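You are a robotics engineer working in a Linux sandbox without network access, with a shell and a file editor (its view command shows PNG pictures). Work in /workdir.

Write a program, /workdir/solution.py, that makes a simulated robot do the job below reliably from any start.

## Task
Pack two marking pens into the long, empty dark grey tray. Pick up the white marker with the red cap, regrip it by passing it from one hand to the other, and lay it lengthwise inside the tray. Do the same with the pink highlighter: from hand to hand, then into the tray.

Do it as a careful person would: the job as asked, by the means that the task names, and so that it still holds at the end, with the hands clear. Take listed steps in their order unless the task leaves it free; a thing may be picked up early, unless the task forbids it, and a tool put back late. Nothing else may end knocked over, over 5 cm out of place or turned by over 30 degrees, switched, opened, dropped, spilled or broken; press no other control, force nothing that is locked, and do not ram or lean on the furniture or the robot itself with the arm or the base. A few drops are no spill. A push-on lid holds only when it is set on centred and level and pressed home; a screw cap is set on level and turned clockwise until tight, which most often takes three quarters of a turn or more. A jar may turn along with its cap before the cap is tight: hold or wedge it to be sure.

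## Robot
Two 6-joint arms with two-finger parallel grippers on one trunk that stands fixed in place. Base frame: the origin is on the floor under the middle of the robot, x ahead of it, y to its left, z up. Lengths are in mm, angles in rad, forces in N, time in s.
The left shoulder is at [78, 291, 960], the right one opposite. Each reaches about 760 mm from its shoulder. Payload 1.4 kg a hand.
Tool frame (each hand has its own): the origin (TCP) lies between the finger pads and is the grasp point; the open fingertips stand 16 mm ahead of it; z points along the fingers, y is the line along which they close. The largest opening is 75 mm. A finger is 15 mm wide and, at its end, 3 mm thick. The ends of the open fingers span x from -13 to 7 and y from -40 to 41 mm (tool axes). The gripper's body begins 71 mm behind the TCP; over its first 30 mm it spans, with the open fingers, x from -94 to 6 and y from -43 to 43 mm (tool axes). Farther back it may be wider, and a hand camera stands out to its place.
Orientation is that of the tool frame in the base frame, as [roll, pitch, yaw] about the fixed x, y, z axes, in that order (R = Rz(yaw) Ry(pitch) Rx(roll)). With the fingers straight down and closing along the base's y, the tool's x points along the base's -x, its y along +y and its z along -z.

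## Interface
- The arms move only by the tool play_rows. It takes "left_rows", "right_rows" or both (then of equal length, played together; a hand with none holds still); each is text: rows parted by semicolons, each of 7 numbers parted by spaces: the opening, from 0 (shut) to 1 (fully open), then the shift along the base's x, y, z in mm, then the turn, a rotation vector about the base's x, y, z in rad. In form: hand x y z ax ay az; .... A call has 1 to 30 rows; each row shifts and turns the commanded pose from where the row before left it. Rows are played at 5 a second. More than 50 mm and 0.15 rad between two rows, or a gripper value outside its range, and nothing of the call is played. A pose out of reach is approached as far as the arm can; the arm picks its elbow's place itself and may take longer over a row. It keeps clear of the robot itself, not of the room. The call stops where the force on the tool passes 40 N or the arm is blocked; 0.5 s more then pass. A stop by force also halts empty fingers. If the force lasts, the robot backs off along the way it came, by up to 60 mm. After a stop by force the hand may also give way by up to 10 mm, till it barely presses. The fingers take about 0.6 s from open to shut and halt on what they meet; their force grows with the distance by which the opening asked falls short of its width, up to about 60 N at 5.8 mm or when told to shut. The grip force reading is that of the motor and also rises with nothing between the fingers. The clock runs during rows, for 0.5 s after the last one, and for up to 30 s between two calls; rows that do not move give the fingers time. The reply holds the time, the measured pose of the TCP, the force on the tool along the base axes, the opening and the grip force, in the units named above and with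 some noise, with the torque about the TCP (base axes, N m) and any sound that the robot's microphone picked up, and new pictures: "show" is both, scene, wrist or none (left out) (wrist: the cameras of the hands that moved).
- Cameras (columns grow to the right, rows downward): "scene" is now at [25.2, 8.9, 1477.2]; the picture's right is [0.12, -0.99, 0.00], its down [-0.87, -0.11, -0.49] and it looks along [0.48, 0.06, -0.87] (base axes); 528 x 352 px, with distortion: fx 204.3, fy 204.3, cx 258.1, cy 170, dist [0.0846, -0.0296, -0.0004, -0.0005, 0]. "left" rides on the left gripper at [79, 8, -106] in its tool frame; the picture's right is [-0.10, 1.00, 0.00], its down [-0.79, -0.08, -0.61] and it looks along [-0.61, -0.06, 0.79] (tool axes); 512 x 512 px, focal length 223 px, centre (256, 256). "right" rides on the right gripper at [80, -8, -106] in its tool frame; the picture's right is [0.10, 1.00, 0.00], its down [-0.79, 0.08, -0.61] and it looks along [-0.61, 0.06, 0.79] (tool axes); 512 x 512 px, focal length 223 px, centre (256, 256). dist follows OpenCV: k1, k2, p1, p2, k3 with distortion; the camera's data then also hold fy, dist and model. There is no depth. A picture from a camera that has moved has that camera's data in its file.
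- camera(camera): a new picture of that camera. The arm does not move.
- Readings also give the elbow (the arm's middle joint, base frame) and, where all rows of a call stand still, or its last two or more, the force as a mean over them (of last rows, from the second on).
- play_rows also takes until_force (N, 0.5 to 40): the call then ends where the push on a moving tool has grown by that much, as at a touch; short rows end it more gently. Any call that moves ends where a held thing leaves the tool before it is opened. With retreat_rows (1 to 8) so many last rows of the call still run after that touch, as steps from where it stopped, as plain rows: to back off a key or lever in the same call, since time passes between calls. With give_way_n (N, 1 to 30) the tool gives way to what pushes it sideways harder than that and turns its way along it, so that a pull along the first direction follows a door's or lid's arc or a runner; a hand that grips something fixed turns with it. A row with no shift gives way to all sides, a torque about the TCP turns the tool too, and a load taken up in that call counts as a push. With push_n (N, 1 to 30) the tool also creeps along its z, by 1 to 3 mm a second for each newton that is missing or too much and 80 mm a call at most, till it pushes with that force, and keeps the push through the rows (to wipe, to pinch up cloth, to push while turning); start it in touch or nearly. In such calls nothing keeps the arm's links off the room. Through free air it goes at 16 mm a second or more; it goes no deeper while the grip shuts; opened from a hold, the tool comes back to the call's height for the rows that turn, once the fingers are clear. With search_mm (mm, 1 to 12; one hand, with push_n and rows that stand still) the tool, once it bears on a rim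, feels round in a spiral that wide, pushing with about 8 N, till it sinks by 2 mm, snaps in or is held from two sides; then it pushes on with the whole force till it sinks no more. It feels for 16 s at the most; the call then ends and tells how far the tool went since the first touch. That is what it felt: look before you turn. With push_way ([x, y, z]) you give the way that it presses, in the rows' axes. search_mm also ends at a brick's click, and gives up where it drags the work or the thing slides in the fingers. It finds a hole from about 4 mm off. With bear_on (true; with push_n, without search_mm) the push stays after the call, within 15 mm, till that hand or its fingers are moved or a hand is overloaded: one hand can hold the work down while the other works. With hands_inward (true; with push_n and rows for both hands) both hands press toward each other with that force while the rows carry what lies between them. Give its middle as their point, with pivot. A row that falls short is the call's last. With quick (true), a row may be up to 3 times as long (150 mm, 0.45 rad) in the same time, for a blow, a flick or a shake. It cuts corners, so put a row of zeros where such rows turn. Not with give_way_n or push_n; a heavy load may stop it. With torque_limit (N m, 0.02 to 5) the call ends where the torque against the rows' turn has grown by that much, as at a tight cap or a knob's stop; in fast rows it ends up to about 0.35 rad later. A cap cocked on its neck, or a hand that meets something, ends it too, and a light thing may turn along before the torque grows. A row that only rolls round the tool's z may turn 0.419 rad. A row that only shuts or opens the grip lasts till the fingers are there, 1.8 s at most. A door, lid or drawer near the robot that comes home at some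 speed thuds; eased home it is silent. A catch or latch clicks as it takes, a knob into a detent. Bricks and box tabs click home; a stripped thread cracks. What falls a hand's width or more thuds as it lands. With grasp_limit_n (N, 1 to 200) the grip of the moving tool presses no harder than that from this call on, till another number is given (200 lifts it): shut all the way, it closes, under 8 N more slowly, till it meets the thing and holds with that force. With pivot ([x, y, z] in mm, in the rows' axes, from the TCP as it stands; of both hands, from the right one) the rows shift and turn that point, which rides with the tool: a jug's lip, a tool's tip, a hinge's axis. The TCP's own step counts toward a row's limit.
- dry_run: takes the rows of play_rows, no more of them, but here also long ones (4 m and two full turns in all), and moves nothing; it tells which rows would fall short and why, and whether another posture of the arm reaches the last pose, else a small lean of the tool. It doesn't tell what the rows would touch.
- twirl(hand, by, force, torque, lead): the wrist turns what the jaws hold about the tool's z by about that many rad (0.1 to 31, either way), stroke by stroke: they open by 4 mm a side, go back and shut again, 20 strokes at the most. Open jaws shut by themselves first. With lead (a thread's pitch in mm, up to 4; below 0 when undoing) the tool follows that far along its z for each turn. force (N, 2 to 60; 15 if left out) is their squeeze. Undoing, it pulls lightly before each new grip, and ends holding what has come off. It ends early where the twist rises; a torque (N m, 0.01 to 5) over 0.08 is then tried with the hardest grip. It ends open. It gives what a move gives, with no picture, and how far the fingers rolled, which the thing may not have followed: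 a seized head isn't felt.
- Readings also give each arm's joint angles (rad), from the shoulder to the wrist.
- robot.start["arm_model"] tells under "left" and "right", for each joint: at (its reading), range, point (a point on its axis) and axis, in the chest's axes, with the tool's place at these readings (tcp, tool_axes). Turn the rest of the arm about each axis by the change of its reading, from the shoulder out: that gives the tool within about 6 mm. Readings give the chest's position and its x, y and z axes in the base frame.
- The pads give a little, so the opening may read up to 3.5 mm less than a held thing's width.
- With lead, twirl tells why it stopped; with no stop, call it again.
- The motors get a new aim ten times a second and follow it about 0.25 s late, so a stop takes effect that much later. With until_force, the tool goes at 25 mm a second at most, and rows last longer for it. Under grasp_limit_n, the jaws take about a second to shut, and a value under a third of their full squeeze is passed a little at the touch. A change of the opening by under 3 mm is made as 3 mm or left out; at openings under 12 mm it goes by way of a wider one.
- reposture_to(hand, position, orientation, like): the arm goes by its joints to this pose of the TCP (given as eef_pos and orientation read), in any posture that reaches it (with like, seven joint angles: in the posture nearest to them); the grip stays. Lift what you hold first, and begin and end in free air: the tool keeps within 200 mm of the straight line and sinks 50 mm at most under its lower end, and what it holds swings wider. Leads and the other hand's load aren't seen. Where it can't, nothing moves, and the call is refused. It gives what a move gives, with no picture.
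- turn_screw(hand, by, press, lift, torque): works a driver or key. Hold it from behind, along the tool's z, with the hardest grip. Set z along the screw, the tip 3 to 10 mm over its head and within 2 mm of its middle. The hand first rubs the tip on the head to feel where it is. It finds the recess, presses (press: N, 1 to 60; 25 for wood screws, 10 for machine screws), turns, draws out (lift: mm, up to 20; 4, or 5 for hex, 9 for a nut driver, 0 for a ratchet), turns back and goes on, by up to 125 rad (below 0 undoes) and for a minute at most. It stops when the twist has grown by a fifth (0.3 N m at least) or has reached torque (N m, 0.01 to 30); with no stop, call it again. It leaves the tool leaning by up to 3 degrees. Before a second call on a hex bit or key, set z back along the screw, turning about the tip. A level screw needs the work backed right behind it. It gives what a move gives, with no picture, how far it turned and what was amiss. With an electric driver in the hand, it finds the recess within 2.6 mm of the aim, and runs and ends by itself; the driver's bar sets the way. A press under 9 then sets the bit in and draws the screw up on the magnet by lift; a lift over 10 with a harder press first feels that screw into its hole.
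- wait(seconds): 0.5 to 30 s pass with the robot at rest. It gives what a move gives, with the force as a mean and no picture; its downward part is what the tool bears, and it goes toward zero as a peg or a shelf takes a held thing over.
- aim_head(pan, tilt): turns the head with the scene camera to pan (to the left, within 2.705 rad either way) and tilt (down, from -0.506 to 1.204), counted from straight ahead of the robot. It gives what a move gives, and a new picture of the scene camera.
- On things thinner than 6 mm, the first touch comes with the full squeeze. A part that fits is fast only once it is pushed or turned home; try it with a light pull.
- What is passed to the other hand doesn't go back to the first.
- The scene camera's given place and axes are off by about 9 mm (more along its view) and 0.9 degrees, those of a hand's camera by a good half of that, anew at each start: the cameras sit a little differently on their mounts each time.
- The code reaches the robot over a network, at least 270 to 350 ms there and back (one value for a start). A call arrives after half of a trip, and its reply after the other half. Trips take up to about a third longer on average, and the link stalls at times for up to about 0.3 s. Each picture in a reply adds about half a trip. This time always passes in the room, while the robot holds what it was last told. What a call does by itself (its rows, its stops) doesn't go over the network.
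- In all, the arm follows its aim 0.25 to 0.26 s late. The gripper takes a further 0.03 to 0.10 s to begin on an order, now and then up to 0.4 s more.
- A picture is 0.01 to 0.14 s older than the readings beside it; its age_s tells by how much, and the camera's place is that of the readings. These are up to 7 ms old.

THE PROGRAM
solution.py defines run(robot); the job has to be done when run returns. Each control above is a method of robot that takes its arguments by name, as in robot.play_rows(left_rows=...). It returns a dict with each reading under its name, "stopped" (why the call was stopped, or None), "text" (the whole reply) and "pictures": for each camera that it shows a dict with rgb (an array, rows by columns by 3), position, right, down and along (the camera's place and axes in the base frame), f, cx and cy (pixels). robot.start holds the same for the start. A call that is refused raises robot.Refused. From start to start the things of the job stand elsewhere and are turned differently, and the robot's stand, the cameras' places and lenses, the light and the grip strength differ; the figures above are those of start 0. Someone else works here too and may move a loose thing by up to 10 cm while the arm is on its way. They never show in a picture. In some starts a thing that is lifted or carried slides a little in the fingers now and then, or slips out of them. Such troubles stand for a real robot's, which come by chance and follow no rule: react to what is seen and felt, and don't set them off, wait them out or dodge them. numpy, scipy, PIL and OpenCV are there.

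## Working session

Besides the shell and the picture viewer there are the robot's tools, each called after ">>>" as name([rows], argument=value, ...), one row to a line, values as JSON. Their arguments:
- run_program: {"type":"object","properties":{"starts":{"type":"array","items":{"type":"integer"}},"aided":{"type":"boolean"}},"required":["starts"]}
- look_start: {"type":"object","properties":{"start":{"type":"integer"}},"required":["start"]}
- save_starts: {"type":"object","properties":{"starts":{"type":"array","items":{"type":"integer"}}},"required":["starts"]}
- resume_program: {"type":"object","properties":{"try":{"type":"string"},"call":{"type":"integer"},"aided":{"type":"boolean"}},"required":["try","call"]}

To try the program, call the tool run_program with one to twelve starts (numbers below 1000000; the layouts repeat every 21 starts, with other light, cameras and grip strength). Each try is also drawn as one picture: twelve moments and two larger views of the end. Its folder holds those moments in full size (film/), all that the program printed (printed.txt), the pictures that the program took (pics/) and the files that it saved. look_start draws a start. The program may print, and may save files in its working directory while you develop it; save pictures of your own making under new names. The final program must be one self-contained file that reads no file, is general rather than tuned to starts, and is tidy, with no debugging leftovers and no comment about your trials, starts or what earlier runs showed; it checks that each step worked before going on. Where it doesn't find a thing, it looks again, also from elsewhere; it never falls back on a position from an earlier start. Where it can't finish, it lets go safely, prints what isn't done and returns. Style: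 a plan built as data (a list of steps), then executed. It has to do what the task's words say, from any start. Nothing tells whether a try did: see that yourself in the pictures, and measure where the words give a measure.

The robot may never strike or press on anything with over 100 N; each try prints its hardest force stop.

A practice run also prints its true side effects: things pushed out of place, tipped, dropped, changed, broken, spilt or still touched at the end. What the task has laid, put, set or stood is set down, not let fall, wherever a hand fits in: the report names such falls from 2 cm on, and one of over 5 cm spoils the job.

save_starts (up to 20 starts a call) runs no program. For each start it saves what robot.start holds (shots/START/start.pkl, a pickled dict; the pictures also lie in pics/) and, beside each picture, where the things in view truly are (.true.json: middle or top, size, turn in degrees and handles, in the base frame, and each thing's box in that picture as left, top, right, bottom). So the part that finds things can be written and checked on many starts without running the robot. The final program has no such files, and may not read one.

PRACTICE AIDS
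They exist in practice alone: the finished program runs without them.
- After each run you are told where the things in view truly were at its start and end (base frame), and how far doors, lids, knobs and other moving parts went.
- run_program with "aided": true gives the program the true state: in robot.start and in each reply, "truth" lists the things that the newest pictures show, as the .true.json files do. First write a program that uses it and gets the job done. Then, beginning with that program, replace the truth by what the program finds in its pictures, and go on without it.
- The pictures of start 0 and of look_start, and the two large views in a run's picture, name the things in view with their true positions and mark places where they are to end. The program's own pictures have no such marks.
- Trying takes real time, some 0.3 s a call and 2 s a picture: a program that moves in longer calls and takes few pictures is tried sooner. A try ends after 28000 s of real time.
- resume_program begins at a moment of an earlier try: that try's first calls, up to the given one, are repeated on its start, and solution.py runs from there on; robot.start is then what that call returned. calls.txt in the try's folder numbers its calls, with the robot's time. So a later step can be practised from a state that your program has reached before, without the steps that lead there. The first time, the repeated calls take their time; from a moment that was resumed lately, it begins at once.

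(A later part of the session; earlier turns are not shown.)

View /workdir/v/a.png

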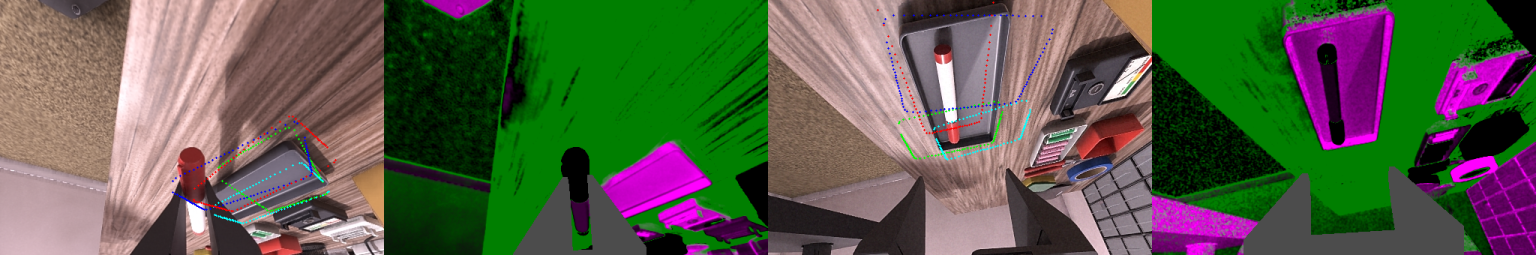

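```bash
cd /workdir && cat build.sh && wc -l src/*.py && cat src/a_geom.py src/b_things.py src/c1_view.py
```

```text
#!/bin/bash
cd /workdir
cat src/a_geom.py src/b_things.py src/c1_view.py src/c2_fit.py src/c3_find.py src/d_arms.py src/e_plan.py src/f_job.py "$@" > solution.py
python3 -c "import solution" && wc solution.py
  151 src/a_geom.py
   90 src/b_things.py
  106 src/c1_view.py
   80 src/c2_fit.py
   58 src/c3_find.py
  129 src/d_arms.py
   53 src/dbg.py
   18 src/dbg_drop.py
   86 src/e_plan.py
  412 src/f_job.py
 1183 total
"""Pack the marker and the highlighter into the tray, each passed from hand to hand.

Lengths are in mm and angles in rad. A pose is a 4 x 4 matrix; the x axis of a thing's pose
runs along its length. The head camera finds the things, and the hand cameras, each
calibrated on its own fingers, guide the last centimetres of every move.
"""
from dataclasses import dataclass, replace
from itertools import product

import cv2
import numpy as np
from numpy.linalg import inv as inverse
from scipy.optimize import least_squares
from scipy.spatial.transform import Rotation

HANDS = ("left", "right")
SIDE = {"left": 1.0, "right": -1.0}
OTHER = {"left": "right", "right": "left"}
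AHEAD, ACROSS, UP = np.eye(3)
FINGERS_DOWN = np.diag([-1.0, 1.0, -1.0])


# ---------------------------------------------------------------- geometry

def unit(v):
    v = np.asarray(v, float)
    return v / np.maximum(np.linalg.norm(v, axis=-1, keepdims=True), 1e-9)


def pose(position=(0, 0, 0), axes=np.eye(3)):
    position, axes = np.asarray(position, float), np.asarray(axes, float)
    result = np.zeros(np.broadcast_shapes(position.shape[:-1], axes.shape[:-2]) + (4, 4))
    result[..., :3, :3], result[..., :3, 3], result[..., 3, 3] = axes, position, 1
    return result


def turn(vector):
    return Rotation.from_rotvec(vector).as_matrix()


def flat_pose(position, yaw):
    return pose(position, turn(np.multiply.outer(yaw, UP)))


def reversed_pose(frame):
    return frame @ flat_pose((0, 0, 0), np.pi)


def yaw_of(frame):
    return np.arctan2(frame[1, 0], frame[0, 0])


def shifted(frame, shift):
    """The pose moved along the base's axes."""
    return pose(shift) @ frame


def drawn_back(frame, distance):
    """The tool pose moved back along its own fingers."""
    return frame @ pose((0, 0, -distance))


def transform(frame, points):
    return np.asarray(points, float) @ np.swapaxes(frame[..., :3, :3], -1, -2) + frame[..., None, :3, 3]


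def step_between(start, end):
    """Shift and rotation vector, in base axes, that lead from one pose to the other."""
    rotation = end[..., :3, :3] @ np.swapaxes(start[..., :3, :3], -1, -2)
    shift = end[..., :3, 3] - start[..., :3, 3]
    return np.concatenate([shift, Rotation.from_matrix(rotation).as_rotvec()], -1)


def stepped(frame, step):
    return pose(frame[..., :3, 3] + step[..., :3], turn(step[..., 3:]) @ frame[..., :3, :3])


def distance(start, end):
    """How far apart two poses are, a turn counting as it moves a point 100 mm out."""
    return np.linalg.norm(step_between(start, end) * (1, 1, 1, 100, 100, 100), axis=-1)


def lean_of(tool):
    """The tool's yaw, roll and pitch, counted from fingers straight down."""
    return Rotation.from_matrix(tool[:3, :3] @ FINGERS_DOWN).as_euler("ZXY")


def level_way(start, end):
    """Tool poses along a straight line, turning so that a pen held level stays level."""
    count = 2 + int(distance(start, end) / 40)
    axes = Rotation.from_euler("ZXY", np.linspace(lean_of(start), lean_of(end), count)).as_matrix() @ FINGERS_DOWN
    return pose(np.linspace(start[:3, 3], end[:3, 3], count), axes)[1:]


def grid(*axes):
    return np.array(list(product(*axes)), float)


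def ramp(value, low, high):
    return np.clip((value - low) / (high - low), 0, 1)


class Kinematics:
    """Forward and inverse kinematics of one arm, for many poses at once."""

    WEIGHT = np.array([1, 1, 1, 200, 200, 200.0])
    STRAIGHT_ELBOW = 0.55     # any straighter, and the joints' friction reads as a large force

    def __init__(self, model, chest):
        limits = np.array(model["range"], float)
        self.moving = limits[:, 1] > limits[:, 0]
        self.low, self.high = limits[self.moving].T
        self.low[2] = self.STRAIGHT_ELBOW
        self.home = np.array(model["at"])[self.moving]
        self.points = np.array(model["point"])[self.moving] + chest
        self.axes = unit(np.array(model["axis"])[self.moving])
        tool_axes = Rotation.from_matrix(np.transpose(model["tool_axes"])).as_matrix()
        self.tool = pose(np.add(model["tcp"], chest), tool_axes)

    def forward(self, joints):
        """Tool poses and Jacobians for rows of joint angles."""
        frame, axes, points = pose(np.zeros((len(joints), 3))), [], []
        for axis, point, angle in zip(self.axes, self.points, (joints - self.home).T):
            axes.append(frame[:, :3, :3] @ axis)
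            points.append(frame[:, :3, :3] @ point + frame[:, :3, 3])
            rotation = turn(np.outer(angle, axis))
            frame = frame @ pose(point - rotation @ point, rotation)
        frame = frame @ self.tool
        columns = np.concatenate([np.cross(axes, frame[:, :3, 3] - points), axes], -1)
        return frame, columns.transpose(1, 2, 0)

    def solve(self, targets):
        """Joint angles that come nearest to the poses, and their room to the limits (below 0: out of reach)."""
        targets = np.reshape(targets, (-1, 4, 4))
        joints = np.tile(self.home, (len(targets), 1))
        for _ in range(30):
            frame, jacobian = self.forward(joints)
            error = step_between(frame, targets) * self.WEIGHT
            miss = np.linalg.norm(error, axis=1)
            if miss.max() < 0.05:
                break
            columns = np.swapaxes(jacobian, 1, 2) * self.WEIGHT
            for _ in range(2):
                normal = columns @ np.swapaxes(columns, 1, 2) + np.multiply.outer(50 + 20 * miss, np.eye(6))
                step = np.linalg.solve(normal, columns @ error[..., None])[..., 0]
                columns[np.where(step > 0, joints >= self.high, joints <= self.low)] = 0
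            step /= np.maximum(1, np.abs(step).max(1, keepdims=True) / 0.4)
            joints = np.clip(joints + step, self.low, self.high)
        room = np.minimum(joints - self.low, self.high - joints).min(1)
        return joints, room - miss / 50


# ---------------------------------------------------------------- the things and the gripper

@dataclass(frozen=True)
class Thing:
    name: str

    def __str__(self):
        return self.name


@dataclass(frozen=True)
class Pen(Thing):
    """A pen: its radius along its axis, the cap last, and its bands (colour, from, to)."""
    profile: tuple
    bands: tuple
    half_width: float

    @property
    def half_length(self):
        return self.profile[-1][0]

    @property
    def half_height(self):
        return self.half_width

    def outlines(self, eye):
        """For each band, its colour and the loop round what an eye there sees of it."""
        facing = np.arctan2(eye[2], eye[1])
        edge = np.arccos(min(self.half_width / (np.hypot(*eye[1:]) + 1e-9), 1))
        sweep = np.linspace(0, 1, 10, endpoint=False)
        for colour, start, end in self.bands:
            along, angle = [], []
            for way, first, last in ((1, start, end), (-1, end, start)):
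                side = np.linspace(first, last, 2 + int(abs(last - first) / 5), endpoint=False)
                shows_face = way * eye[0] > way * last >= self.half_length
                arc = 2 * (np.pi - edge) if shows_face else -2 * edge
                along += [*side, *np.full(len(sweep), last)]
                angle += [*np.full(len(side), way * edge), *(way * (edge + arc * sweep))]
            radius, angle = np.interp(along, *zip(*self.profile)), facing + np.array(angle)
            yield colour, np.stack([along, radius * np.cos(angle), radius * np.sin(angle)], -1)


@dataclass(frozen=True)
class Tray(Thing):
    half_length: float
    half_width: float
    half_height: float
    corner: float

    @property
    def bands(self):
        return (("grey", -self.half_length, self.half_length),)

    def outlines(self, eye):
        """The loop along the foot of the walls that face the eye and the rim of the others."""
        angle = np.linspace(0, 2 * np.pi, 96, endpoint=False)
        half = np.array([self.half_length, self.half_width])
        ray = np.stack([np.cos(angle), np.sin(angle)], -1)
        border = ray / np.abs(ray).max(1, keepdims=True) * half
        core = np.clip(border, self.corner - half, half - self.corner)
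        outward = unit(border - core)
        rim = core + self.corner * outward
        faces_eye = ((eye[:2] - rim) * outward).sum(1) > 0
        yield "grey", np.column_stack([rim, np.where(faces_eye, -1, 1) * self.half_height])


MARKER = Pen("white marker", ((-67.5, 8.55), (18.7, 8.55), (19.0, 9.15), (62.0, 9.15), (67.5, 7.2)),
             (("red", -67.5, -59.3), ("white", -59.3, 18.7), ("red", 21.0, 67.5)), 8.8)
HIGHLIGHTER = Pen("pink highlighter", ((-61.0, 8.1), (17.0, 8.1), (17.5, 8.55), (55.5, 8.55), (61.0, 6.8)),
                  (("white", -61.0, -52.8), ("pink", -52.8, 17.0), ("pink", 19.8, 61.0)), 8.3)
PENS = (MARKER, HIGHLIGHTER)
TRAY = Tray("tray", 86.7, 49.0, 8.7, 9.0)
TRAY_FLOOR = 3.0
DESK_HEIGHT = 750.0

FULL_GAP = 75.0
FINGERTIP = np.array([1.5, 0.0, 15.5])
# One finger as the hand camera sees it, y from its inner face: back edge, tip, outer edge.
FINGER_OUTLINE = np.array([(-40.2, 1.1, -30.6), (-20.6, 1.1, -2.8), (-3.6, 1.1, 15.7), (6.4, 1.1, 15.4),
                           (6.4, 2.6, 15.4), (5.1, 7.6, -9.0), (6.5, 24.6, -54.3)])
# Outermost corners of the gripper's body, its camera and the wrist.
HAND_CORNERS = np.vstack([grid((-94, 6), (-48, 48), (-62, -100)),
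                          grid((100,), (-22, 22), (-95, -125)),
                          grid((-85, -5), (-40, 40), (-170,))])


def both_fingers(points, gap):
    finger = np.asarray(points, float) + (0, gap / 2, 0)
    return np.array([finger, finger * (1, -1, 1)])


# ---------------------------------------------------------------- pictures

def sample(image, pixels):
    """The values of a grey image at the pixels; NaN outside it."""
    places = np.ascontiguousarray(pixels, np.float32).reshape(-1, pixels.shape[-2], 2)
    return cv2.remap(image, places, None, cv2.INTER_LINEAR, borderValue=np.nan).reshape(pixels.shape[:-1])


def blurred(image, sigma):
    return cv2.GaussianBlur(np.asarray(image, np.float32), (0, 0), sigma)


def stated_frame(picture):
    return pose(picture["position"], np.transpose([picture[k] for k in ("right", "down", "along")]))


class View:
    """A picture with its camera's pose, and how well each pixel fits each colour."""

    def __init__(self, picture, frame):
        self.frame = frame
        self.focal = np.array([picture["f"], picture.get("fy", picture["f"])])
        self.centre = np.array([picture["cx"], picture["cy"]]) - 0.5
        self.distortion = picture.get("dist", (0, 0))[:2]
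        self.channels = cv2.split(blurred(picture["rgb"], 0.7))
        red, green, blue = np.log(np.add(self.channels, 8))
        self.tones = np.array([red - green, blue - green, green])
        self.colours = {}

    def project(self, points):
        local = (points - self.frame[:3, 3]) @ self.frame[:3, :3]
        flat = local[..., :2] / np.maximum(local[..., 2:], 1.0)
        k1, k2 = self.distortion
        if k1 or k2:
            square = np.minimum((flat ** 2).sum(-1, keepdims=True), 3.0)
            flat = flat * (1 + k1 * square + k2 * square ** 2)
        return flat * self.focal + self.centre

    def usual_tones(self, pixels):
        return [np.nanmedian(sample(tone, pixels)) for tone in self.tones]

    def sort_colours(self, wood):
        """Tell the colours by their hue against the wood's, which light and shadow leave alone."""
        red, blue, light = self.tones - np.float32(wood)[:, None, None]
        wooden = ramp(np.hypot(red, blue), 0.13, 0.07)
        light -= np.average(light, weights=wooden + 1e-3)
        glare = np.clip(light, 0, 0.6)
        plain = ramp(red + blue, 0.12, 0.05) * ramp(blue + 0.1 * glare, 0.0, 0.04)
        white = plain * ramp(blue - red, 0.07, 0.16) * ramp(blue - 0.1 * light, 0.18, 0.13)
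        # Where a sheen whitens a whole area, only what stands out brighter counts as white.
        sheen = ramp(blurred(white, 25), 0.4, 0.6) * ramp(light - blurred(light, 25), 0.2, 0.05)
        pink = ramp(red + blue + 0.2 * glare, 0.14, 0.3) * ramp(blue - 0.25 * np.maximum(red, 0), 0.0, 0.08)
        # In strong light, pink burns out to white.
        burnt = ramp(np.minimum(self.channels[0], self.channels[2]) + 30 * ramp(blue, 0.13, 0.2), 232, 248)
        self.colours = {
            "wood": wooden,
            "red": ramp(red - np.maximum(blue, -2 * blue), 0.14, 0.36),
            "pink": np.maximum(pink, 0.85 * burnt),
            "white": white * (1 - sheen),
            "grey": ramp(blue - red - 0.15 * light, 0.09, 0.38)}

    def hide(self, polygons):
        """Leave out what lies in or next to these outlines of pixels."""
        hidden = np.zeros(self.tones.shape[1:], np.uint8)
        for polygon in polygons:
            cv2.fillConvexPoly(hidden, cv2.convexHull(np.round(polygon).astype(np.int32)), 1)
        hidden = cv2.dilate(hidden, np.ones((5, 5))) > 0
        for image in self.colours.values():
            image[hidden] = np.nan


def maximise(score, spread, start=0.0, rounds=12, count=200):
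    """Parameters with the highest score, by a search that narrows round its best draws."""
    random = np.random.default_rng(0)
    spread = np.asarray(spread, float)
    draws = start + random.normal(size=(8 * count, len(spread))) * spread
    draws[0] = start
    for _ in range(rounds):
        best = draws[np.argsort(-score(draws))[:count // 8]]
        first, second, third = best[random.integers(len(best), size=(3, count))]
        jitter = random.normal(size=first.shape) * spread / 50
        draws = np.vstack([best, first + 0.6 * (second - third) + jitter])
    return best[0]


def mount_shift(view, gap):
    """How far a hand's camera sits from its stated place, and how well the fingers then fit."""
    share = (np.arange(10)[:, None, None] + 0.5) / 10
    edges = np.diff(FINGER_OUTLINE, axis=0)
    points, onward = (both_fingers((FINGER_OUTLINE[:-1] + s * edges).reshape(-1, 3), gap)
                      for s in (share, share + 0.01))
    along = unit(view.project(onward) - view.project(points))
    outward = (along[..., ::-1] * [[[1, -1]], [[-1, 1]]]).reshape(-1, 2)
    shift = np.zeros(3)
    for width, spread in ((4.0, (6, 6, 14)), (1.2, (1, 1, 3))):
        light = blurred(np.log(view.channels[0] + 25), width / 3)

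        def contrast(shifts):
            pixels = view.project(points.reshape(-1, 3) - (shifts @ view.frame[:3, :3].T)[:, None])
            step = sample(light, pixels + width * outward) - sample(light, pixels - width * outward)
            return np.nan_to_num(np.tanh(step / 0.6)).mean(1)

        shift = maximise(contrast, spread, shift, count=500)
    return view.frame[:3, :3] @ shift, contrast(shift[None])[0]
```

```bash
cd /workdir && cat src/c2_fit.py src/c3_find.py
```

```text
# ---------------------------------------------------------------- finding things in a picture

class Outline:
    """The edges of a thing's coloured bands in a view, for a pose or for many near it."""

    def __init__(self, view, thing, frame):
        colours, loops = zip(*thing.outlines((inverse(frame) @ view.frame)[:3, 3]))
        self.view, self.points = view, np.vstack(loops)
        rounds = np.split(np.arange(len(self.points)), np.cumsum([len(loop) for loop in loops[:-1]]))
        self.parts = [(view.colours[colour], slice(r[0], r[-1] + 1)) for colour, r in zip(colours, rounds)]
        senses = [1 if cv2.contourArea(np.float32(self.pixels(frame)[r]), oriented=True) > 0 else -1 for r in rounds]
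        self.before, self.after = (np.concatenate([np.roll(r, way * sense) for r, sense in zip(rounds, senses)])
                                   for way in (1, -1))
        # Edges across a thing tell its distance better than its sides, which a clip or blur may widen.
        self.trust = np.where(np.abs(unit(self.points[self.after] - self.points[self.before])[:, 0]) < 0.5, 2.0, 0.75)

    def pixels(self, frames):
        return self.view.project(transform(frames, self.points))

    def edges(self, frames):
        """For each point its pixel, the way out of its band, and the length of edge that it stands for."""
        pixels = np.float32(self.pixels(frames))
        across = (pixels[..., self.after, ::-1] - pixels[..., self.before, ::-1]) * np.float32((0.5, -0.5))
        lengths = np.hypot(across[..., 0], across[..., 1]) + 1e-6
        return pixels, across / lengths[..., None], lengths

    def match(self, pixels, outward):
        """For each point, how far its band's colour lies inside and not outside; NaN if hidden."""
        pairs = np.array([pixels - outward, pixels + outward])
        inside, outside = np.concatenate([sample(image, pairs[..., part, :]) for image, part in self.parts], -1)
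        return inside - outside

    def nearest_edges(self, frame, reach):
        """For each point the pixel of the sharpest fitting edge across it, the way out, and a weight."""
        pixels, outward, lengths = self.edges(frame)
        offsets = np.linspace(-reach, reach, 33)
        pixels = pixels + offsets[:, None, None] * outward
        steps = [sample(c, pixels - 0.8 * outward) - sample(c, pixels + 0.8 * outward) for c in self.view.channels]
        strength = np.nan_to_num(np.linalg.norm(steps, axis=0) * ramp(self.match(pixels, 3 * outward), 0.05, 0.45))
        best = (strength * (1 - 0.4 * (offsets[:, None] / reach) ** 2)).argmax(0), np.arange(len(self.points))
        return pixels[best], outward, ramp(strength[best], 2, 14) * lengths * self.trust


@dataclass(frozen=True)
class Sighting:
    """A thing's pose, how well its outline fits there, and how much of that is in view."""
    frame: np.ndarray
    quality: float
    seen: float


def fit(view, thing, guess, spread):
    """The pose near the guess that suits the picture; spread: its doubt in the thing's axes."""
    spread, change = np.asarray(spread, float), np.zeros(6)

    def frames(changes):
        return guess @ pose((changes * spread)[..., :3], turn((changes * spread)[..., 3:]))

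    def score(changes):
        pixels, outward, lengths = outline.edges(frames(changes))
        match = (outline.match(pixels, width * outward) + outline.match(pixels, width / 3 * outward)) / 2
        return np.nansum((match - 0.15) * lengths * outline.trust, 1) - 3.0 * (changes ** 2).sum(1)

    def misfit(change):
        off = ((outline.pixels(frames(change)) - edges) * normals).sum(1)
        return np.append(np.sign(off) * np.sqrt(0.3 * weights * np.log1p(off ** 2)), change)

    for width, reach in ((5.0, 1.2), (3.0, 0.4)):
        outline = Outline(view, thing, frames(change))
        change = maximise(score, reach * (spread > 0), change, rounds=8)
    for reach in (5.0, 4.0, 2.5):
        outline = Outline(view, thing, frames(change))
        edges, normals, weights = outline.nearest_edges(frames(change), reach)
        change = least_squares(misfit, change, method="lm", max_nfev=150).x
    pixels, outward, lengths = outline.edges(frames(change))
    match = outline.match(pixels, 3 * outward)
    quality = np.nansum(match * lengths) / max(np.isfinite(match) @ lengths, 40)
    return Sighting(frames(change), quality, np.isfinite(match).mean())


def likely_places(view, thing, centre, extent, count=3):
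    """Level poses round the centre where the colours suit the thing best, with their scores."""
    cell = thing.half_width ** 0.5
    xs, ys = (np.arange(-half, half, cell) for half in extent)
    places = centre + grid(xs, ys, (0,)).reshape(len(xs), len(ys), 3)
    pixels = view.project(places)
    top = {name: sample(image, pixels) for name, image in view.colours.items()}
    bare = np.nan_to_num(np.max([top["wood"], top["white"] / 2, top["grey"] * (thing is not TRAY)], 0), nan=0.9)
    top["grey"] = np.maximum(top["grey"], np.maximum(top["red"], top["pink"]) / 2)
    top = {name: np.nan_to_num(image - 0.5) for name, image in top.items()}
    radius = int((np.hypot(thing.half_length, thing.half_width) + 25) / cell)
    offsets = np.mgrid[-radius:radius + 1, -radius:radius + 1] * cell
    yaws, scores = np.radians(np.arange(0, 180 if thing is TRAY else 360, 7.5)), []

    def mean_over(image, mask):
        return cv2.filter2D(image, -1, np.float32(mask / mask.sum()), borderType=cv2.BORDER_CONSTANT)

    for yaw in yaws:
        along, across = np.tensordot(turn(-yaw * UP)[:2, :2], offsets, 1)
        beyond = np.maximum(np.abs(along) - thing.half_length, np.abs(across) - thing.half_width)
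        contrasts, weights = [], []
        for colour, start, end in thing.bands:
            level = np.abs(np.clip(along, -thing.half_length, thing.half_length) - (start + end) / 2)
            band = level <= (end - start) / 2 + 0.01
            contrasts.append(mean_over(top[colour], band & (beyond < -2))
                             - mean_over(top[colour], band & (beyond > 4) & (beyond < 16)))
            weights.append(min(end - start, 45))
        alone = mean_over(bare, (beyond > 8) & (beyond < 25))
        scores.append(np.average(contrasts, 0, weights) * alone)
    best, best_yaw, found = np.max(scores, 0), yaws[np.argmax(scores, 0)], []
    for _ in range(count):
        peak = np.unravel_index(best.argmax(), best.shape)
        found.append((float(best[peak]), flat_pose(places[peak], best_yaw[peak])))
        best[np.linalg.norm(places - places[peak], axis=-1) < 0.7 * thing.half_length] = -1
    return found


def find_lying(view, thing, expected):
    """The best sighting of a thing that lies where it is expected, or was moved from there."""
    places = likely_places(view, thing, expected[:3, 3], (210, 210), 2)
    guesses = [expected] + [frame for score, frame in places if score >= 0.75 * places[0][0]]
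    if thing is not TRAY:
        guesses += [reversed_pose(frame) for frame in guesses[1:]]
    spread = (8, 7, 7, 0.04 * (thing is TRAY), 0.05, 0.08)
    best = max((fit(view, thing, guess, spread) for guess in guesses), key=lambda s: s.quality * s.seen ** 0.3)
    rivals = [pen for pen in PENS if thing not in (pen, TRAY)]
    mistaken = any(fit(view, rival, guess, spread).quality > best.quality + 0.08
                   for rival in rivals for guess in (best.frame, reversed_pose(best.frame)))
    return replace(best, quality=0.0) if mistaken else best


def bare_depth(view):
    """How far ahead of the robot the bare desk ends and the other things begin."""
    xs, ys = np.arange(480, 800, 4), np.arange(-350, 351, 10)
    wood = sample(view.colours["wood"], view.project(grid(xs, ys, (DESK_HEIGHT,))))
    return float(xs[np.nan_to_num(wood - 0.65).reshape(len(xs), -1).mean(1).cumsum().argmax()])
```

```bash
cd /workdir && cat src/d_arms.py src/e_plan.py
```

```text
# ---------------------------------------------------------------- moving and looking

class Setback(Exception):
    """A step did not work."""


class Arms:
    """Both arms. Keeps the commanded poses, and leads the soft joints by their friction."""

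    FRICTION_LEAD = np.array([0.002, 0.013, 0.008, 0.008, 0.004, 0.004])
    ROW_SHIFT, ROW_TURN, CALL_ROWS = 32.0, 0.11, 30
    PRESS = 7.0

    def __init__(self, robot):
        self.robot = robot
        self.readings = dict(robot.start)
        chest = np.array(robot.start["chest position"], float)
        self.model = {h: Kinematics(robot.start["arm_model"][h], chest) for h in HANDS}
        self.command = {h: self.tool(h) for h in HANDS}
        self.opening = {h: self.gap(h) for h in HANDS}

    def tool(self, hand):
        axes = Rotation.from_euler("xyz", self.readings[hand + "_orientation"]).as_matrix()
        return pose(self.readings[hand + "_eef_pos"], axes)

    def gap(self, hand):
        return float(self.readings[hand + "_finger_gap"])

    def move(self, hand, goal, gap=None):
        """Take the hand through free air, setting its fingers to the gap as it starts."""
        if gap is not None:
            self.opening[hand] = gap
        path, expected = self._path(hand, level_way(self.tool(hand), goal))
        self._play(hand, self._timed(path, pace=1.0))
        # A hand that ends far from its goal was commanded elsewhere than reckoned, as after a stop.
        share = ramp(distance(expected, self.tool(hand)), 1, 12)
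        self.command[hand] = stepped(path[-1], share * step_between(expected, self.tool(hand)))

    def touch_down(self, hand, goal, gap=0):
        """Lower the hand slowly till it bears lightly on what lies at the goal."""
        self.opening[hand] = gap
        route = [shifted(goal, height * UP) for height in (22, 8, -self.PRESS)]
        self._play(hand, self._timed(self._path(hand, route)[0], pace=0.5))

    def set_gap(self, hand, gap):
        self.opening[hand] = gap
        self._play(hand, np.array([self.command[hand]] * 3))

    def picture(self, hand):
        """Let the hand come to rest, and take a picture with its camera."""
        self._play(hand, np.array([self.command[hand]] * 2), show="wrist")
        return self.readings["pictures"][hand]

    def _path(self, hand, route):
        """The poses to command for a route, and where the hand should then come to rest."""
        model = self.model[hand]
        commanded, *joints = model.solve([self.command[hand], self.tool(hand), *route])[0]
        lead, aims = commanded - joints[0], []
        for before, after in zip(joints, joints[1:]):
            way = after - before
            limit = np.maximum(self.FRICTION_LEAD, lead * np.sign(way) * (np.abs(after - joints[0]) < 0.05))
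            lead = np.clip(lead + 3 * way, -limit, limit)
            aims.append(np.clip(after + lead, model.low, model.high))
        *path, expected = model.forward(np.array([*aims, joints[-1]]))[0]
        return np.array([self.command[hand], *path]), expected

    def _timed(self, path, pace):
        """The poses along the path, one a row, easing in and out."""
        steps = step_between(path[:-1], path[1:])
        rows = np.maximum(np.linalg.norm(steps[:, :3], axis=1) / self.ROW_SHIFT,
                          np.linalg.norm(steps[:, 3:], axis=1) / self.ROW_TURN)
        passed = np.append(0, np.cumsum(rows + 1e-6))
        clock = np.linspace(0, 1, 5 + int(1.4 * passed[-1] / pace))
        progress = np.append(clock - 0.8 * np.sin(2 * np.pi * clock) / (2 * np.pi), 1)
        place = np.interp(progress * passed[-1], passed, np.arange(len(path)))
        index = np.minimum(place.astype(int), len(steps) - 1)
        return stepped(path[index], steps[index] * (place - index)[:, None])

    def _play(self, hand, poses, **options):
        opening = np.clip(self.opening[hand] / FULL_GAP, 0, 1)
        rows = [" ".join(f"{value:.5f}" for value in (opening, *step))
                for step in step_between(poses[:-1], poses[1:])]
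        for first in range(0, len(rows), self.CALL_ROWS):
            batch = rows[first:first + self.CALL_ROWS]
            self.readings.update(self.robot.play_rows(**{hand + "_rows": ";".join(batch)}, **options))
            self.command[hand] = poses[first + len(batch)]
            if self.readings["stopped"]:
                self.command = {h: self.tool(h) for h in HANDS}
                raise Setback(self.readings["stopped"])


class Eyes:
    """The three cameras: where those on the hands truly sit, and how the wood looks to each."""

    DESK_PATCH = grid(np.arange(420, 600, 6), np.arange(-500, 500, 6), (DESK_HEIGHT,))
    FREE_ROWS = 230

    def __init__(self, robot, arms):
        self.robot, self.arms = robot, arms
        self.mount, self.mount_quality, self.wood = {}, {}, {}

    def calibrate(self, hand):
        """Place the hand's camera by its picture of the open fingers; gives the best fit so far."""
        picture, tool = self.arms.picture(hand), self.arms.tool(hand)
        view = View(picture, inverse(tool) @ stated_frame(picture))
        shift, quality = mount_shift(view, self.arms.gap(hand))
        if quality > self.mount_quality.get(hand, -1):
            self.mount[hand], self.mount_quality[hand] = shifted(view.frame, shift), quality
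            pixels = view.project(transform(inverse(tool), self.DESK_PATCH))
            self.wood[hand] = view.usual_tones(pixels[pixels[:, 1] < self.FREE_ROWS])
        return self.mount_quality[hand]

    def from_hand(self, hand):
        """A new view from the hand's camera, with the gripper itself left out."""
        tool = self.arms.tool(hand)
        view = View(self.arms.picture(hand), tool @ self.mount[hand])
        view.sort_colours(self.wood[hand])
        fingers = view.project(transform(tool, both_fingers(FINGER_OUTLINE, self.arms.gap(hand))))
        roots = fingers[:, -1]
        view.hide([*fingers, np.vstack([roots, roots + (0, 500)])])
        return view

    def from_head(self, pan, tilt):
        picture = self.robot.aim_head(pan=pan, tilt=tilt)["pictures"]["scene"]
        view = View(picture, stated_frame(picture))
        view.sort_colours(view.usual_tones(view.project(self.DESK_PATCH)))
        return view


# ---------------------------------------------------------------- choosing grips

GRIP_SPACING = 58.0
HANDOVER_ROLL = np.radians(62)
HANDOVER_HEIGHT = 75.0
NEAR, FAR = 1, -1
# By the end that a hand takes, the pitches (least, best, most) at which both hands fit on a pen.
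PITCHES = {NEAR: np.radians((-30, -15, -5)), FAR: np.radians((-30, -5, 5))}
# The pitches at which the hand's camera and body stay off the desk.
LAYING_PITCHES = np.radians((-35, 22))


@dataclass(frozen=True)
class Grip:
    """How a hand stands to a pen.

    facing: 0 with the hand's camera on the side of the cap, else pi
    offset: from the pen's middle to the fingertips, toward the camera's side
    roll, pitch: the hand's lean about the pen's axis and along it
    depth: how far the fingertips reach past the pen's axis
    """
    facing: float = 0.0
    offset: float = 0.0
    roll: float = 0.0
    pitch: float = 0.0
    depth: float = 0.0

    @classmethod
    def at_end(cls, end, depth):
        return cls(offset=end * GRIP_SPACING / 2, pitch=PITCHES[end][1], depth=depth)

    @classmethod
    def between(cls, tool, pen):
        local = inverse(tool) @ pen
        along, to_tips = local[:3, 0] * np.sign(local[0, 0]), FINGERTIP - local[:3, 3]
        pitch = np.arctan2(along[2], along[0])
        return cls(np.pi * (local[0, 0] < 0), to_tips @ along, 0.0, pitch, to_tips @ np.cross(along, ACROSS))

    @property
    def end(self):
        return NEAR if self.offset > 0 else FAR

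    def on(self, pen, clearance=0.0):
        """The tool's pose on a pen in this pose, or so far short of it."""
        rolled = pose(np.multiply.outer(self.offset, AHEAD), turn(np.multiply.outer(np.pi + self.roll, AHEAD)))
        pitched = pose((self.depth - clearance) * UP, turn(np.multiply.outer(self.pitch, ACROSS)))
        return pen @ flat_pose((0, 0, 0), self.facing) @ rolled @ pitched @ pose(-FINGERTIP)

    def over(self, thing, clearance):
        """Like on, but moved along the thing so that the hand's camera sees all of it."""
        offset = -(32 + (clearance - self.depth) * np.sin(self.pitch)) / np.cos(self.pitch)
        return replace(self, offset=offset).on(thing, clearance)

    def pen_in(self, tool):
        return tool @ inverse(self.on(pose()))

    def fit_to_pass(self):
        least, _, most = PITCHES[self.end]
        return self.depth > -1 and 14 < abs(self.offset) < 52 and least - 0.15 < self.pitch < most + 0.15


def awkwardness(model, tools, free_depth):
    """A cost for each way through these tool poses: near joint limits, or over the other things."""
    tools = np.array(tools)
    room = model.solve(tools)[1].reshape(len(tools), -1).min(0)
    overhang = transform(tools, HAND_CORNERS)[..., 0].max((0, 2)) + 25 - free_depth
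    return (np.maximum(0.25 - room, 0) / 0.11) ** 2 + 20 * (room < 0.01) + (np.maximum(overhang, 0) / 15) ** 2


def best_grip(model, tool, lying, wanted, pitches, pitch_play, free_depth):
    """The cost and the grip, like the wanted one, that suit a lying pen and the arm best."""
    leans = np.radians(np.arange(-40, 41, 5))
    facing, roll, pitch = grid((0, np.pi), leans, np.unique(np.clip(wanted.pitch + leans, *pitches))).T
    grips = replace(wanted, facing=facing, roll=roll, pitch=pitch)
    swing = np.linalg.norm(step_between(tool, grips.on(lying))[:, 3:], axis=1)
    cost = (awkwardness(model, [grips.on(lying), grips.over(lying, 90)], free_depth) + (swing / 2.5) ** 2
            + (roll / 0.25) ** 2 + (roll / 0.35) ** 6 + ((pitch - wanted.pitch) / pitch_play) ** 2)
    best = cost.argmin()
    return cost[best], replace(wanted, facing=facing[best], roll=roll[best], pitch=pitch[best])


def passing(grip, hand):
    """The grip as the hand leans in from its own side on a pen that points at the robot."""
    return replace(grip, roll=SIDE[hand] * HANDOVER_ROLL)
```

```bash
cd /workdir && cat src/f_job.py
```

```text
# ---------------------------------------------------------------- the steps of the job

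PARK = (280, 450, 950)
# Places of the left hand, mirrored for the right, from which its camera overlooks the desk.
LOOKOUTS = ((370, 440, 905), (390, 300, 890), (390, 150, 890))
HEAD_AIMS = ((0.0, 0.95), (0.5, 0.9), (-0.5, 0.9))
DESK_FRONT = 350.0
SURE_SIGHT = 0.42
# Gaps of the fingers: shut on nothing, shut on a pen's full width, just free of it, and well free of it.
EMPTY_GAP, FIRM_GAPS, RELEASE_GAP, OPEN_GAP = 8.0, (12.6, 24.0), 27.0, 36.0
# The stages of an approach: stance, clearance, gap of the fingers, and the misalignment that may remain.
PICK_STAGES = ((Grip.over, 100, FULL_GAP, 55), (Grip.on, 35, OPEN_GAP, 14))
TAKE_STAGES = ((Grip.on, 80, 60, 35), (Grip.on, 30, 44, 12), (Grip.on, 0, 44, 8))
LAY_STAGES = ((Grip.over, 90, 0, 50), (Grip.on, 32, 0, 14))


def upright(hand, place):
    return pose(np.multiply(place, (1, SIDE[hand], 1)), FINGERS_DOWN)


def on_desk(thing, frame):
    return flat_pose((*frame[:2, 3], DESK_HEIGHT + thing.half_height), yaw_of(frame))


def lies_lengthwise(pen, local):
    """Whether a pen, posed so in the tray's frame, lies along the tray on its floor."""
    ends = np.abs(transform(local, grid((-pen.half_length, pen.half_length), (0,), (0,)))).max(0)
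    to_rim = min(TRAY.half_length - ends[0], TRAY.half_width - 3 - ends[1])
    on_rim = to_rim < 6 and (local[2, 3] > 13 or abs(local[2, 0]) > 0.08)
    return to_rim > -1 and not on_rim and abs(local[1, 0]) < 0.22 and abs(local[2, 0]) < 0.14


class Job:
    """What the robot knows of the things, and the steps that it can take."""

    def __init__(self, robot):
        self.arms = Arms(robot)
        self.eyes = Eyes(robot, self.arms)
        self.free_depth = None
        self.places = {}     # thing: where it last lay
        self.misses = []     # (thing, place) where a closer look did not show it
        self.lost = set()    # things to be looked for anew
        self.tried = []      # (pen, hand, end) of each grasp so far
        self.taker = {}      # pen: the hand to which it has been passed
        self.packed = {}     # pen: its pose in the tray's frame
        self.hand = self.pen = self.grip = None     # which hand holds which pen, and how

    # The steps.

    def calibrate(self, hand):
        self._park(OTHER[hand])
        for place in LOOKOUTS:
            self.arms.move(hand, upright(hand, place), gap=FULL_GAP)
            if self.eyes.calibrate(hand) > 0.45:
                return
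        if self.eyes.mount_quality[hand] < 0.33:
            raise Setback(f"the {hand} camera does not show its fingers clearly")

    def find(self, thing):
        found = []
        for view in self._search_views():
            self.free_depth = self.free_depth or bare_depth(view)
            reach = (self.free_depth - DESK_FRONT) / 2
            middle = np.array([DESK_FRONT + reach, 0, DESK_HEIGHT + thing.half_height])
            for score, frame in likely_places(view, thing, middle, (reach, 700)):
                misses = sum(t is thing and np.linalg.norm((frame - f)[:2, 3]) < 60 for t, f in self.misses)
                found.append((score - 0.15 * misses, frame))
            score, frame = max(found, key=lambda entry: entry[0])
            if score > 0.42:
                break
        if score < 0.2:
            raise Setback(f"the {thing} is nowhere to be seen")
        self._note(thing, frame)

    def grasp(self, pen):
        choices = product([self.taker[pen]] if pen in self.taker else HANDS, (NEAR, FAR))
        hand, end = min(choices, key=lambda choice: self._effort(pen, *choice))
        self.tried.append((pen, hand, end))
        self._park(OTHER[hand])
        grip, view = self._close_in(hand, PICK_STAGES,
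                                    aim=lambda: (self._taking(hand, end, pen, self.places[pen])[1], self.places[pen]),
                                    look=lambda view, stage: self._locate(view, pen))
        lying, (right, left) = self.places[pen], self._finger_room(view, pen, grip)
        self.arms.touch_down(hand, grip.on(lying @ pose((left - right) / 2 * ACROSS)), gap=left + right)
        seen = fit(self.eyes.from_hand(hand), pen, lying, (5, 5, 5, 0, 0.05, 0.05))
        reached = Grip.between(self.arms.tool(hand), seen.frame)
        if seen.quality < 0.3 or reached.depth < -pen.half_height / 2:
            raise Setback(f"the fingers did not come down round the {pen}")
        self._shut(hand, pen, reached)
        self.packed.pop(pen, None)

    def lift(self, pen):
        self._rise(self.hand)
        self._check_grip(pen, self.eyes.from_hand(self.hand))

    def take_over(self, pen):
        if pen in self.taker:
            return
        giver, taker = self.hand, OTHER[self.hand]
        self._park(taker)
        pitch = self._taking(taker, -self.grip.end, pen, self._lane(pen))[1].pitch
        meeting = self._meeting(pitch)
        self.places[pen] = on_desk(pen, meeting)
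        self.arms.move(giver, passing(self.grip, giver).on(meeting))
        offered = [self._check_grip(pen, self.eyes.from_hand(giver))]
        second = self._second_grip(pitch)

        def look(view, stage):
            self._check_hold()
            seen = fit(view, pen, offered[-1], np.multiply((8, 8, 8, 0, 0.04, 0.04), 1 if stage else 3))
            if seen.quality < 0.2:
                raise Setback(f"the {taker} hand does not see the {pen} that it is to take")
            offered.append(seen.frame)

        self.arms.move(taker, second.on(offered[0], 140))
        self._close_in(taker, TAKE_STAGES, aim=lambda: (second, offered[-1]), look=look)
        self._shut(taker, pen, Grip.between(self.arms.tool(taker), offered[-1]))

    def free_first_hand(self, pen):
        giver = OTHER[self.hand]
        if pen not in self.taker:
            self.arms.set_gap(giver, OPEN_GAP)
            self._check_hold()
            self.taker[pen] = self.hand
        self._back_off(giver)
        self._park(giver)

    def lay_in_tray(self, pen):
        def aim():
            grip = self._laying(self._lane(pen))
            return grip, shifted(self._lane(pen), self._droop(grip) * UP)

        def look(view, stage):
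            held = self._check_grip(pen, view)
            view.hide([Outline(view, pen, held).pixels(held)])
            if stage and (seen := fit(view, TRAY, self.places[TRAY], (2, 5, 5, 0.02, 0.02, 0.02))).quality > 0.5:
                self.places[TRAY] = seen.frame
            else:
                self._locate(view, TRAY)
            self._survey_tray(view, self.packed)

        grip, _ = self._close_in(self.hand, LAY_STAGES, aim, look)
        self.arms.touch_down(self.hand, grip.on(self._lane(pen), 3))
        self._check_hold()

    def release(self, pen):
        self._let_go(self.taker[pen])

    def inspect(self, pen):
        hand = self.taker[pen]
        outlook = self._choose(hand, self.places[TRAY], Grip(pitch=-0.2), LAYING_PITCHES, 0.5)[1]
        for clearance in (110, 75):
            self.arms.move(hand, outlook.over(self.places[TRAY], clearance), gap=FULL_GAP)
            self._locate(view := self.eyes.from_hand(hand), TRAY)
            amiss = self._survey_tray(view, dict.fromkeys([pen, *self.packed]))
            if not amiss:
                return
        self._lose(amiss[0], "does not lie lengthwise in the tray")

    def withdraw(self, hand):
        self._park(hand)
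        if not self._is_parked(hand):
            raise Setback(f"the {hand} hand has not come clear")

    # After a setback.

    def recover(self):
        """Bring the empty hands out into free air; gives the things to be looked for anew."""
        if self.pen and self.arms.gap(self.hand) < EMPTY_GAP:
            self.lost.add(self.pen)
            self.hand = self.pen = None
        for hand in HANDS:
            if hand != self.hand:
                self._back_off(hand)
        lost, self.lost = self.lost, set()
        return lost

    def give_up(self):
        self.recover()
        if self.pen:
            self._park(OTHER[self.hand])
            self._put_back()
        for hand in HANDS:
            self._park(hand)

    def _lose(self, thing, reason):
        self.lost.add(thing)
        raise Setback(f"the {thing} {reason}")

    # Looking.

    def _search_views(self):
        """Views of the desk, from the head and then from the empty hands."""
        empty = [hand for hand in HANDS if hand != self.hand]
        for hand in empty:
            self._park(hand)
        if self.pen:
            self.arms.move(self.hand, upright(self.hand, (470, 330, 850)))
        for pan, tilt in HEAD_AIMS:
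            yield self.eyes.from_head(pan, tilt)
        for hand in empty:
            for place in LOOKOUTS[::2]:
                self.arms.move(hand, upright(hand, place), gap=FULL_GAP)
                yield self.eyes.from_hand(hand)
            self._park(hand)

    def _note(self, thing, frame):
        if thing is TRAY and frame[:3, 0] @ self.places.get(TRAY, frame)[:3, 0] < 0:
            frame = reversed_pose(frame)
        self.places[thing] = frame

    def _locate(self, view, thing):
        seen = find_lying(view, thing, on_desk(thing, self.places[thing]))
        if seen.quality < SURE_SIGHT:
            self.misses.append((thing, self.places[thing]))
            self._lose(thing, "is not seen where it was")
        self._note(thing, seen.frame)

    def _survey_tray(self, view, pens):
        """Note where these pens are in the tray; gives those not seen to lie as they should."""
        tray, amiss = self.places[TRAY], []
        for pen in pens:
            seen = find_lying(view, pen, tray @ self.packed[pen] if pen in self.packed else self._lane(pen))
            if seen.quality > 0.35 and seen.seen > 0.4 and lies_lengthwise(pen, inverse(tray) @ seen.frame):
                self.packed[pen] = inverse(tray) @ seen.frame
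            else:
                amiss.append(pen)
        return amiss

    def _finger_room(self, view, pen, grip):
        """How far right and left of the pen's axis the fingers come down clear of what lies next to it."""
        spot = self.places[pen] @ pose(grip.offset * np.cos(grip.facing) * AHEAD)
        beside = [-OPEN_GAP, OPEN_GAP]
        for thing, frame in self.places.items():
            if thing is not pen and np.linalg.norm((frame - spot)[:2, 3]) < thing.half_length + 60:
                seen = find_lying(view, thing, frame)
                if seen.quality > SURE_SIGHT:
                    border = np.vstack([loop for _, loop in thing.outlines(1000 * UP)])
                    along, across, height = transform(inverse(spot) @ seen.frame, border).T
                    beside.extend(across[(np.abs(along) < 14) & (height > -pen.half_height)])
        room = [min(side * across for across in beside if side * across > 0) for side in (-1, 1)]
        return np.clip((np.add(room, pen.half_width) - 5) / 2, pen.half_width + 1.5, OPEN_GAP / 2)

    def _check_hold(self):
        if self.arms.gap(self.hand) < EMPTY_GAP:
            raise Setback(f"the {self.pen} has slipped out of the fingers")

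    def _check_grip(self, pen, view):
        """See how the held pen sits in the fingers now; gives its pose."""
        self._check_hold()
        tool, sightings = self.arms.tool(self.hand), []
        for droop in (0, 0.35, 0.7, 1.1):
            drooped = replace(self.grip, pitch=self.grip.pitch - self.grip.end * droop)
            sightings.append(fit(view, pen, drooped.pen_in(tool), (8, 1.5, 8, 0, 0.15, 0.02)))
            if sightings[-1].quality > 0.6:
                break
        seen = max(sightings, key=lambda sighting: sighting.quality + 0.08 * (sighting is sightings[0]))
        if seen.quality > 0.25:
            self.grip = Grip.between(tool, seen.frame)
        if pen not in self.taker and not self.grip.fit_to_pass():
            self._put_back()
            self._lose(pen, "has slid in the fingers")
        return replace(self.grip, roll=-lean_of(tool)[1]).pen_in(tool)

    # Choosing.

    def _choose(self, hand, lying, wanted, pitches, pitch_play):
        return best_grip(self.arms.model[hand], self.arms.tool(hand), lying, wanted, pitches, pitch_play,
                         self.free_depth)

    def _taking(self, hand, end, pen, lying):
        return self._choose(hand, lying, Grip.at_end(end, pen.half_width), PITCHES[end][::2], 0.5)

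    def _laying(self, place):
        held = replace(self.grip, depth=max(self.grip.depth, 5.0))
        return self._choose(self.hand, place, held, LAYING_PITCHES, 0.04)[1]

    def _droop(self, grip):
        """How far the held pen's free end hangs down when the hand stands as for this grip."""
        return (self.pen.half_length + abs(grip.offset)) * abs(np.sin(grip.pitch - self.grip.pitch))

    def _effort(self, pen, hand, end):
        """A cost for picking the pen up with this hand at this end, and for laying it down after."""
        layer, laid_end = (hand, end) if pen in self.taker else (OTHER[hand], -end)
        across = SIDE[hand] * (self.places[TRAY] - self.places[pen])[1, 3] / 200
        return (self._taking(hand, end, pen, self.places[pen])[0] + across + self.tried.count((pen, hand, end))
                + self._taking(layer, laid_end, pen, self._lane(pen))[0])

    def _lane(self, pen):
        """Where the pen is to lie: along the tray, to one side, with room for the fingers."""
        taken = next((local[1, 3] for other, local in self.packed.items() if other is not pen), -20)
        side = -np.copysign(np.clip(40 - abs(taken), 16, 25), taken)
        return self.places[TRAY] @ pose((0, side, TRAY_FLOOR - TRAY.half_height + pen.half_width))

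    def _second_grip(self, pitch):
        offset = self.grip.offset - self.grip.end * max(GRIP_SPACING, abs(self.grip.offset) + 20)
        return passing(replace(self.grip, offset=offset, pitch=pitch, depth=10.5), OTHER[self.hand])

    def _meeting(self, pitch):
        """The pen's pose for the handover: low over bare desk, and within both hands' reach."""
        giver, taker, second = self.hand, OTHER[self.hand], self._second_grip(pitch)
        spots = grid((440, 460, 480), np.arange(-200, 201, 20), (DESK_HEIGHT + HANDOVER_HEIGHT,))
        frames = flat_pose(spots, np.pi - self.grip.facing)
        cost = (awkwardness(self.arms.model[giver], [passing(self.grip, giver).on(frames, c) for c in (0, 70)],
                            self.free_depth)
                + awkwardness(self.arms.model[taker], [second.on(frames, c) for c in (0, 140)], self.free_depth)
                + (((spots[:, :2] - (480, 0)) / (60, 200)) ** 2).sum(1)
                + np.abs(spots[:, 1] - self.places[self.pen][1, 3]) / 200)
        for thing, frame in self.places.items():
            if thing is not self.pen:
                axis = transform(inverse(frame) @ frames, grid((-60, 0, 60), (0,), (0,)))[..., :2]
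                beyond = np.maximum(np.abs(axis) - (thing.half_length, thing.half_width), 0)
                cost += 5 * ramp(np.linalg.norm(beyond, axis=-1).min(1), 90, 0) ** 2
        return frames[cost.argmin()]

    # Moving.

    def _is_parked(self, hand):
        return distance(self.arms.tool(hand), upright(hand, PARK)) < 40

    def _park(self, hand):
        if not self._is_parked(hand):
            self.arms.move(hand, upright(hand, PARK), gap=FULL_GAP)

    def _rise(self, hand):
        tool = self.arms.tool(hand)
        self.arms.move(hand, shifted(tool, max(DESK_HEIGHT + 82 - tool[2, 3], 0) * UP))

    def _back_off(self, hand):
        """If the hand is down among the things, let go and draw it back."""
        tool = self.arms.tool(hand)
        if tool[2, 3] < DESK_HEIGHT + 95:
            if self.arms.gap(hand) < FIRM_GAPS[1]:
                self.arms.set_gap(hand, OPEN_GAP)
            self.arms.move(hand, drawn_back(tool, 70))

    def _close_in(self, hand, stages, aim, look):
        """Approach stage by stage, looking after each move; gives the grip aimed at and the last view."""
        stage, (grip, place) = 0, aim()
        for _ in range(len(stages) + 5):
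            stance, clearance, gap, tolerance = stages[stage]
            self.arms.move(hand, stance(grip, place, clearance), gap=gap)
            look(view := self.eyes.from_hand(hand), stage)
            grip, place = aim()
            off = distance(self.arms.tool(hand), stance(grip, place, clearance))
            if off < tolerance:
                stage += 1
                if stage == len(stages):
                    return grip, view
            elif stage and off > stages[0][3]:
                self.arms.move(hand, drawn_back(self.arms.tool(hand), stages[0][1] - clearance))
                stage = 0
        raise Setback(f"the {hand} hand does not get to its place")

    def _shut(self, hand, pen, grip):
        self.arms.set_gap(hand, 0)
        if not FIRM_GAPS[0] < self.arms.gap(hand) < FIRM_GAPS[1]:
            raise Setback(f"the {hand} hand did not get hold of the {pen}")
        self.hand, self.pen, self.grip = hand, pen, grip

    def _let_go(self, hand):
        """Ease off the pen that has been set down, open the fingers and lift them out."""
        self.arms.move(hand, shifted(self.arms.tool(hand), 1.5 * UP))
        self.hand = self.pen = None
        self.arms.set_gap(hand, RELEASE_GAP)
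        if self.arms.gap(hand) < FIRM_GAPS[1]:
            raise Setback(f"the {hand} hand has not opened")
        self._rise(hand)

    def _put_back(self):
        place = self.places[self.pen]
        grip = self._laying(place)
        self.arms.move(self.hand, grip.on(place, 50 + self._droop(grip)))
        self.arms.touch_down(self.hand, grip.on(place))
        self._let_go(self.hand)


# ---------------------------------------------------------------- the plan

PEN_STEPS = ("grasp", "lift", "take_over", "free_first_hand", "lay_in_tray", "release", "inspect")
PLAN = [
    *(("calibrate", hand) for hand in HANDS),
    *(("find", thing) for thing in (TRAY, MARKER, HIGHLIGHTER)),
    *((action, MARKER) for action in PEN_STEPS),
    *((action, HIGHLIGHTER) for action in PEN_STEPS),
    *(("withdraw", hand) for hand in HANDS),
]
ATTEMPTS = 18


def run(robot):
    """Work through the plan. A step that fails is tried again; a lost thing's steps are done anew."""
    job, to_do = Job(robot), list(PLAN)
    for attempt in range(ATTEMPTS):
        try:
            lost = job.recover() if attempt else ()
            to_do = [step for step in PLAN if step in to_do or step[1] in lost]
            while to_do:
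                action, subject = to_do[0]
                getattr(job, action)(subject)
                to_do.pop(0)
            print("Both pens were passed from hand to hand and lie lengthwise in the tray.")
            return
        except (Setback, robot.Refused) as setback:
            print(f"Setback: {setback}")
    try:
        job.give_up()
    except (Setback, robot.Refused) as setback:
        print(f"Could not withdraw: {setback}")
    print("Not done: " + "; ".join(f"{action.replace('_', ' ')} ({subject})" for action, subject in to_do))
```

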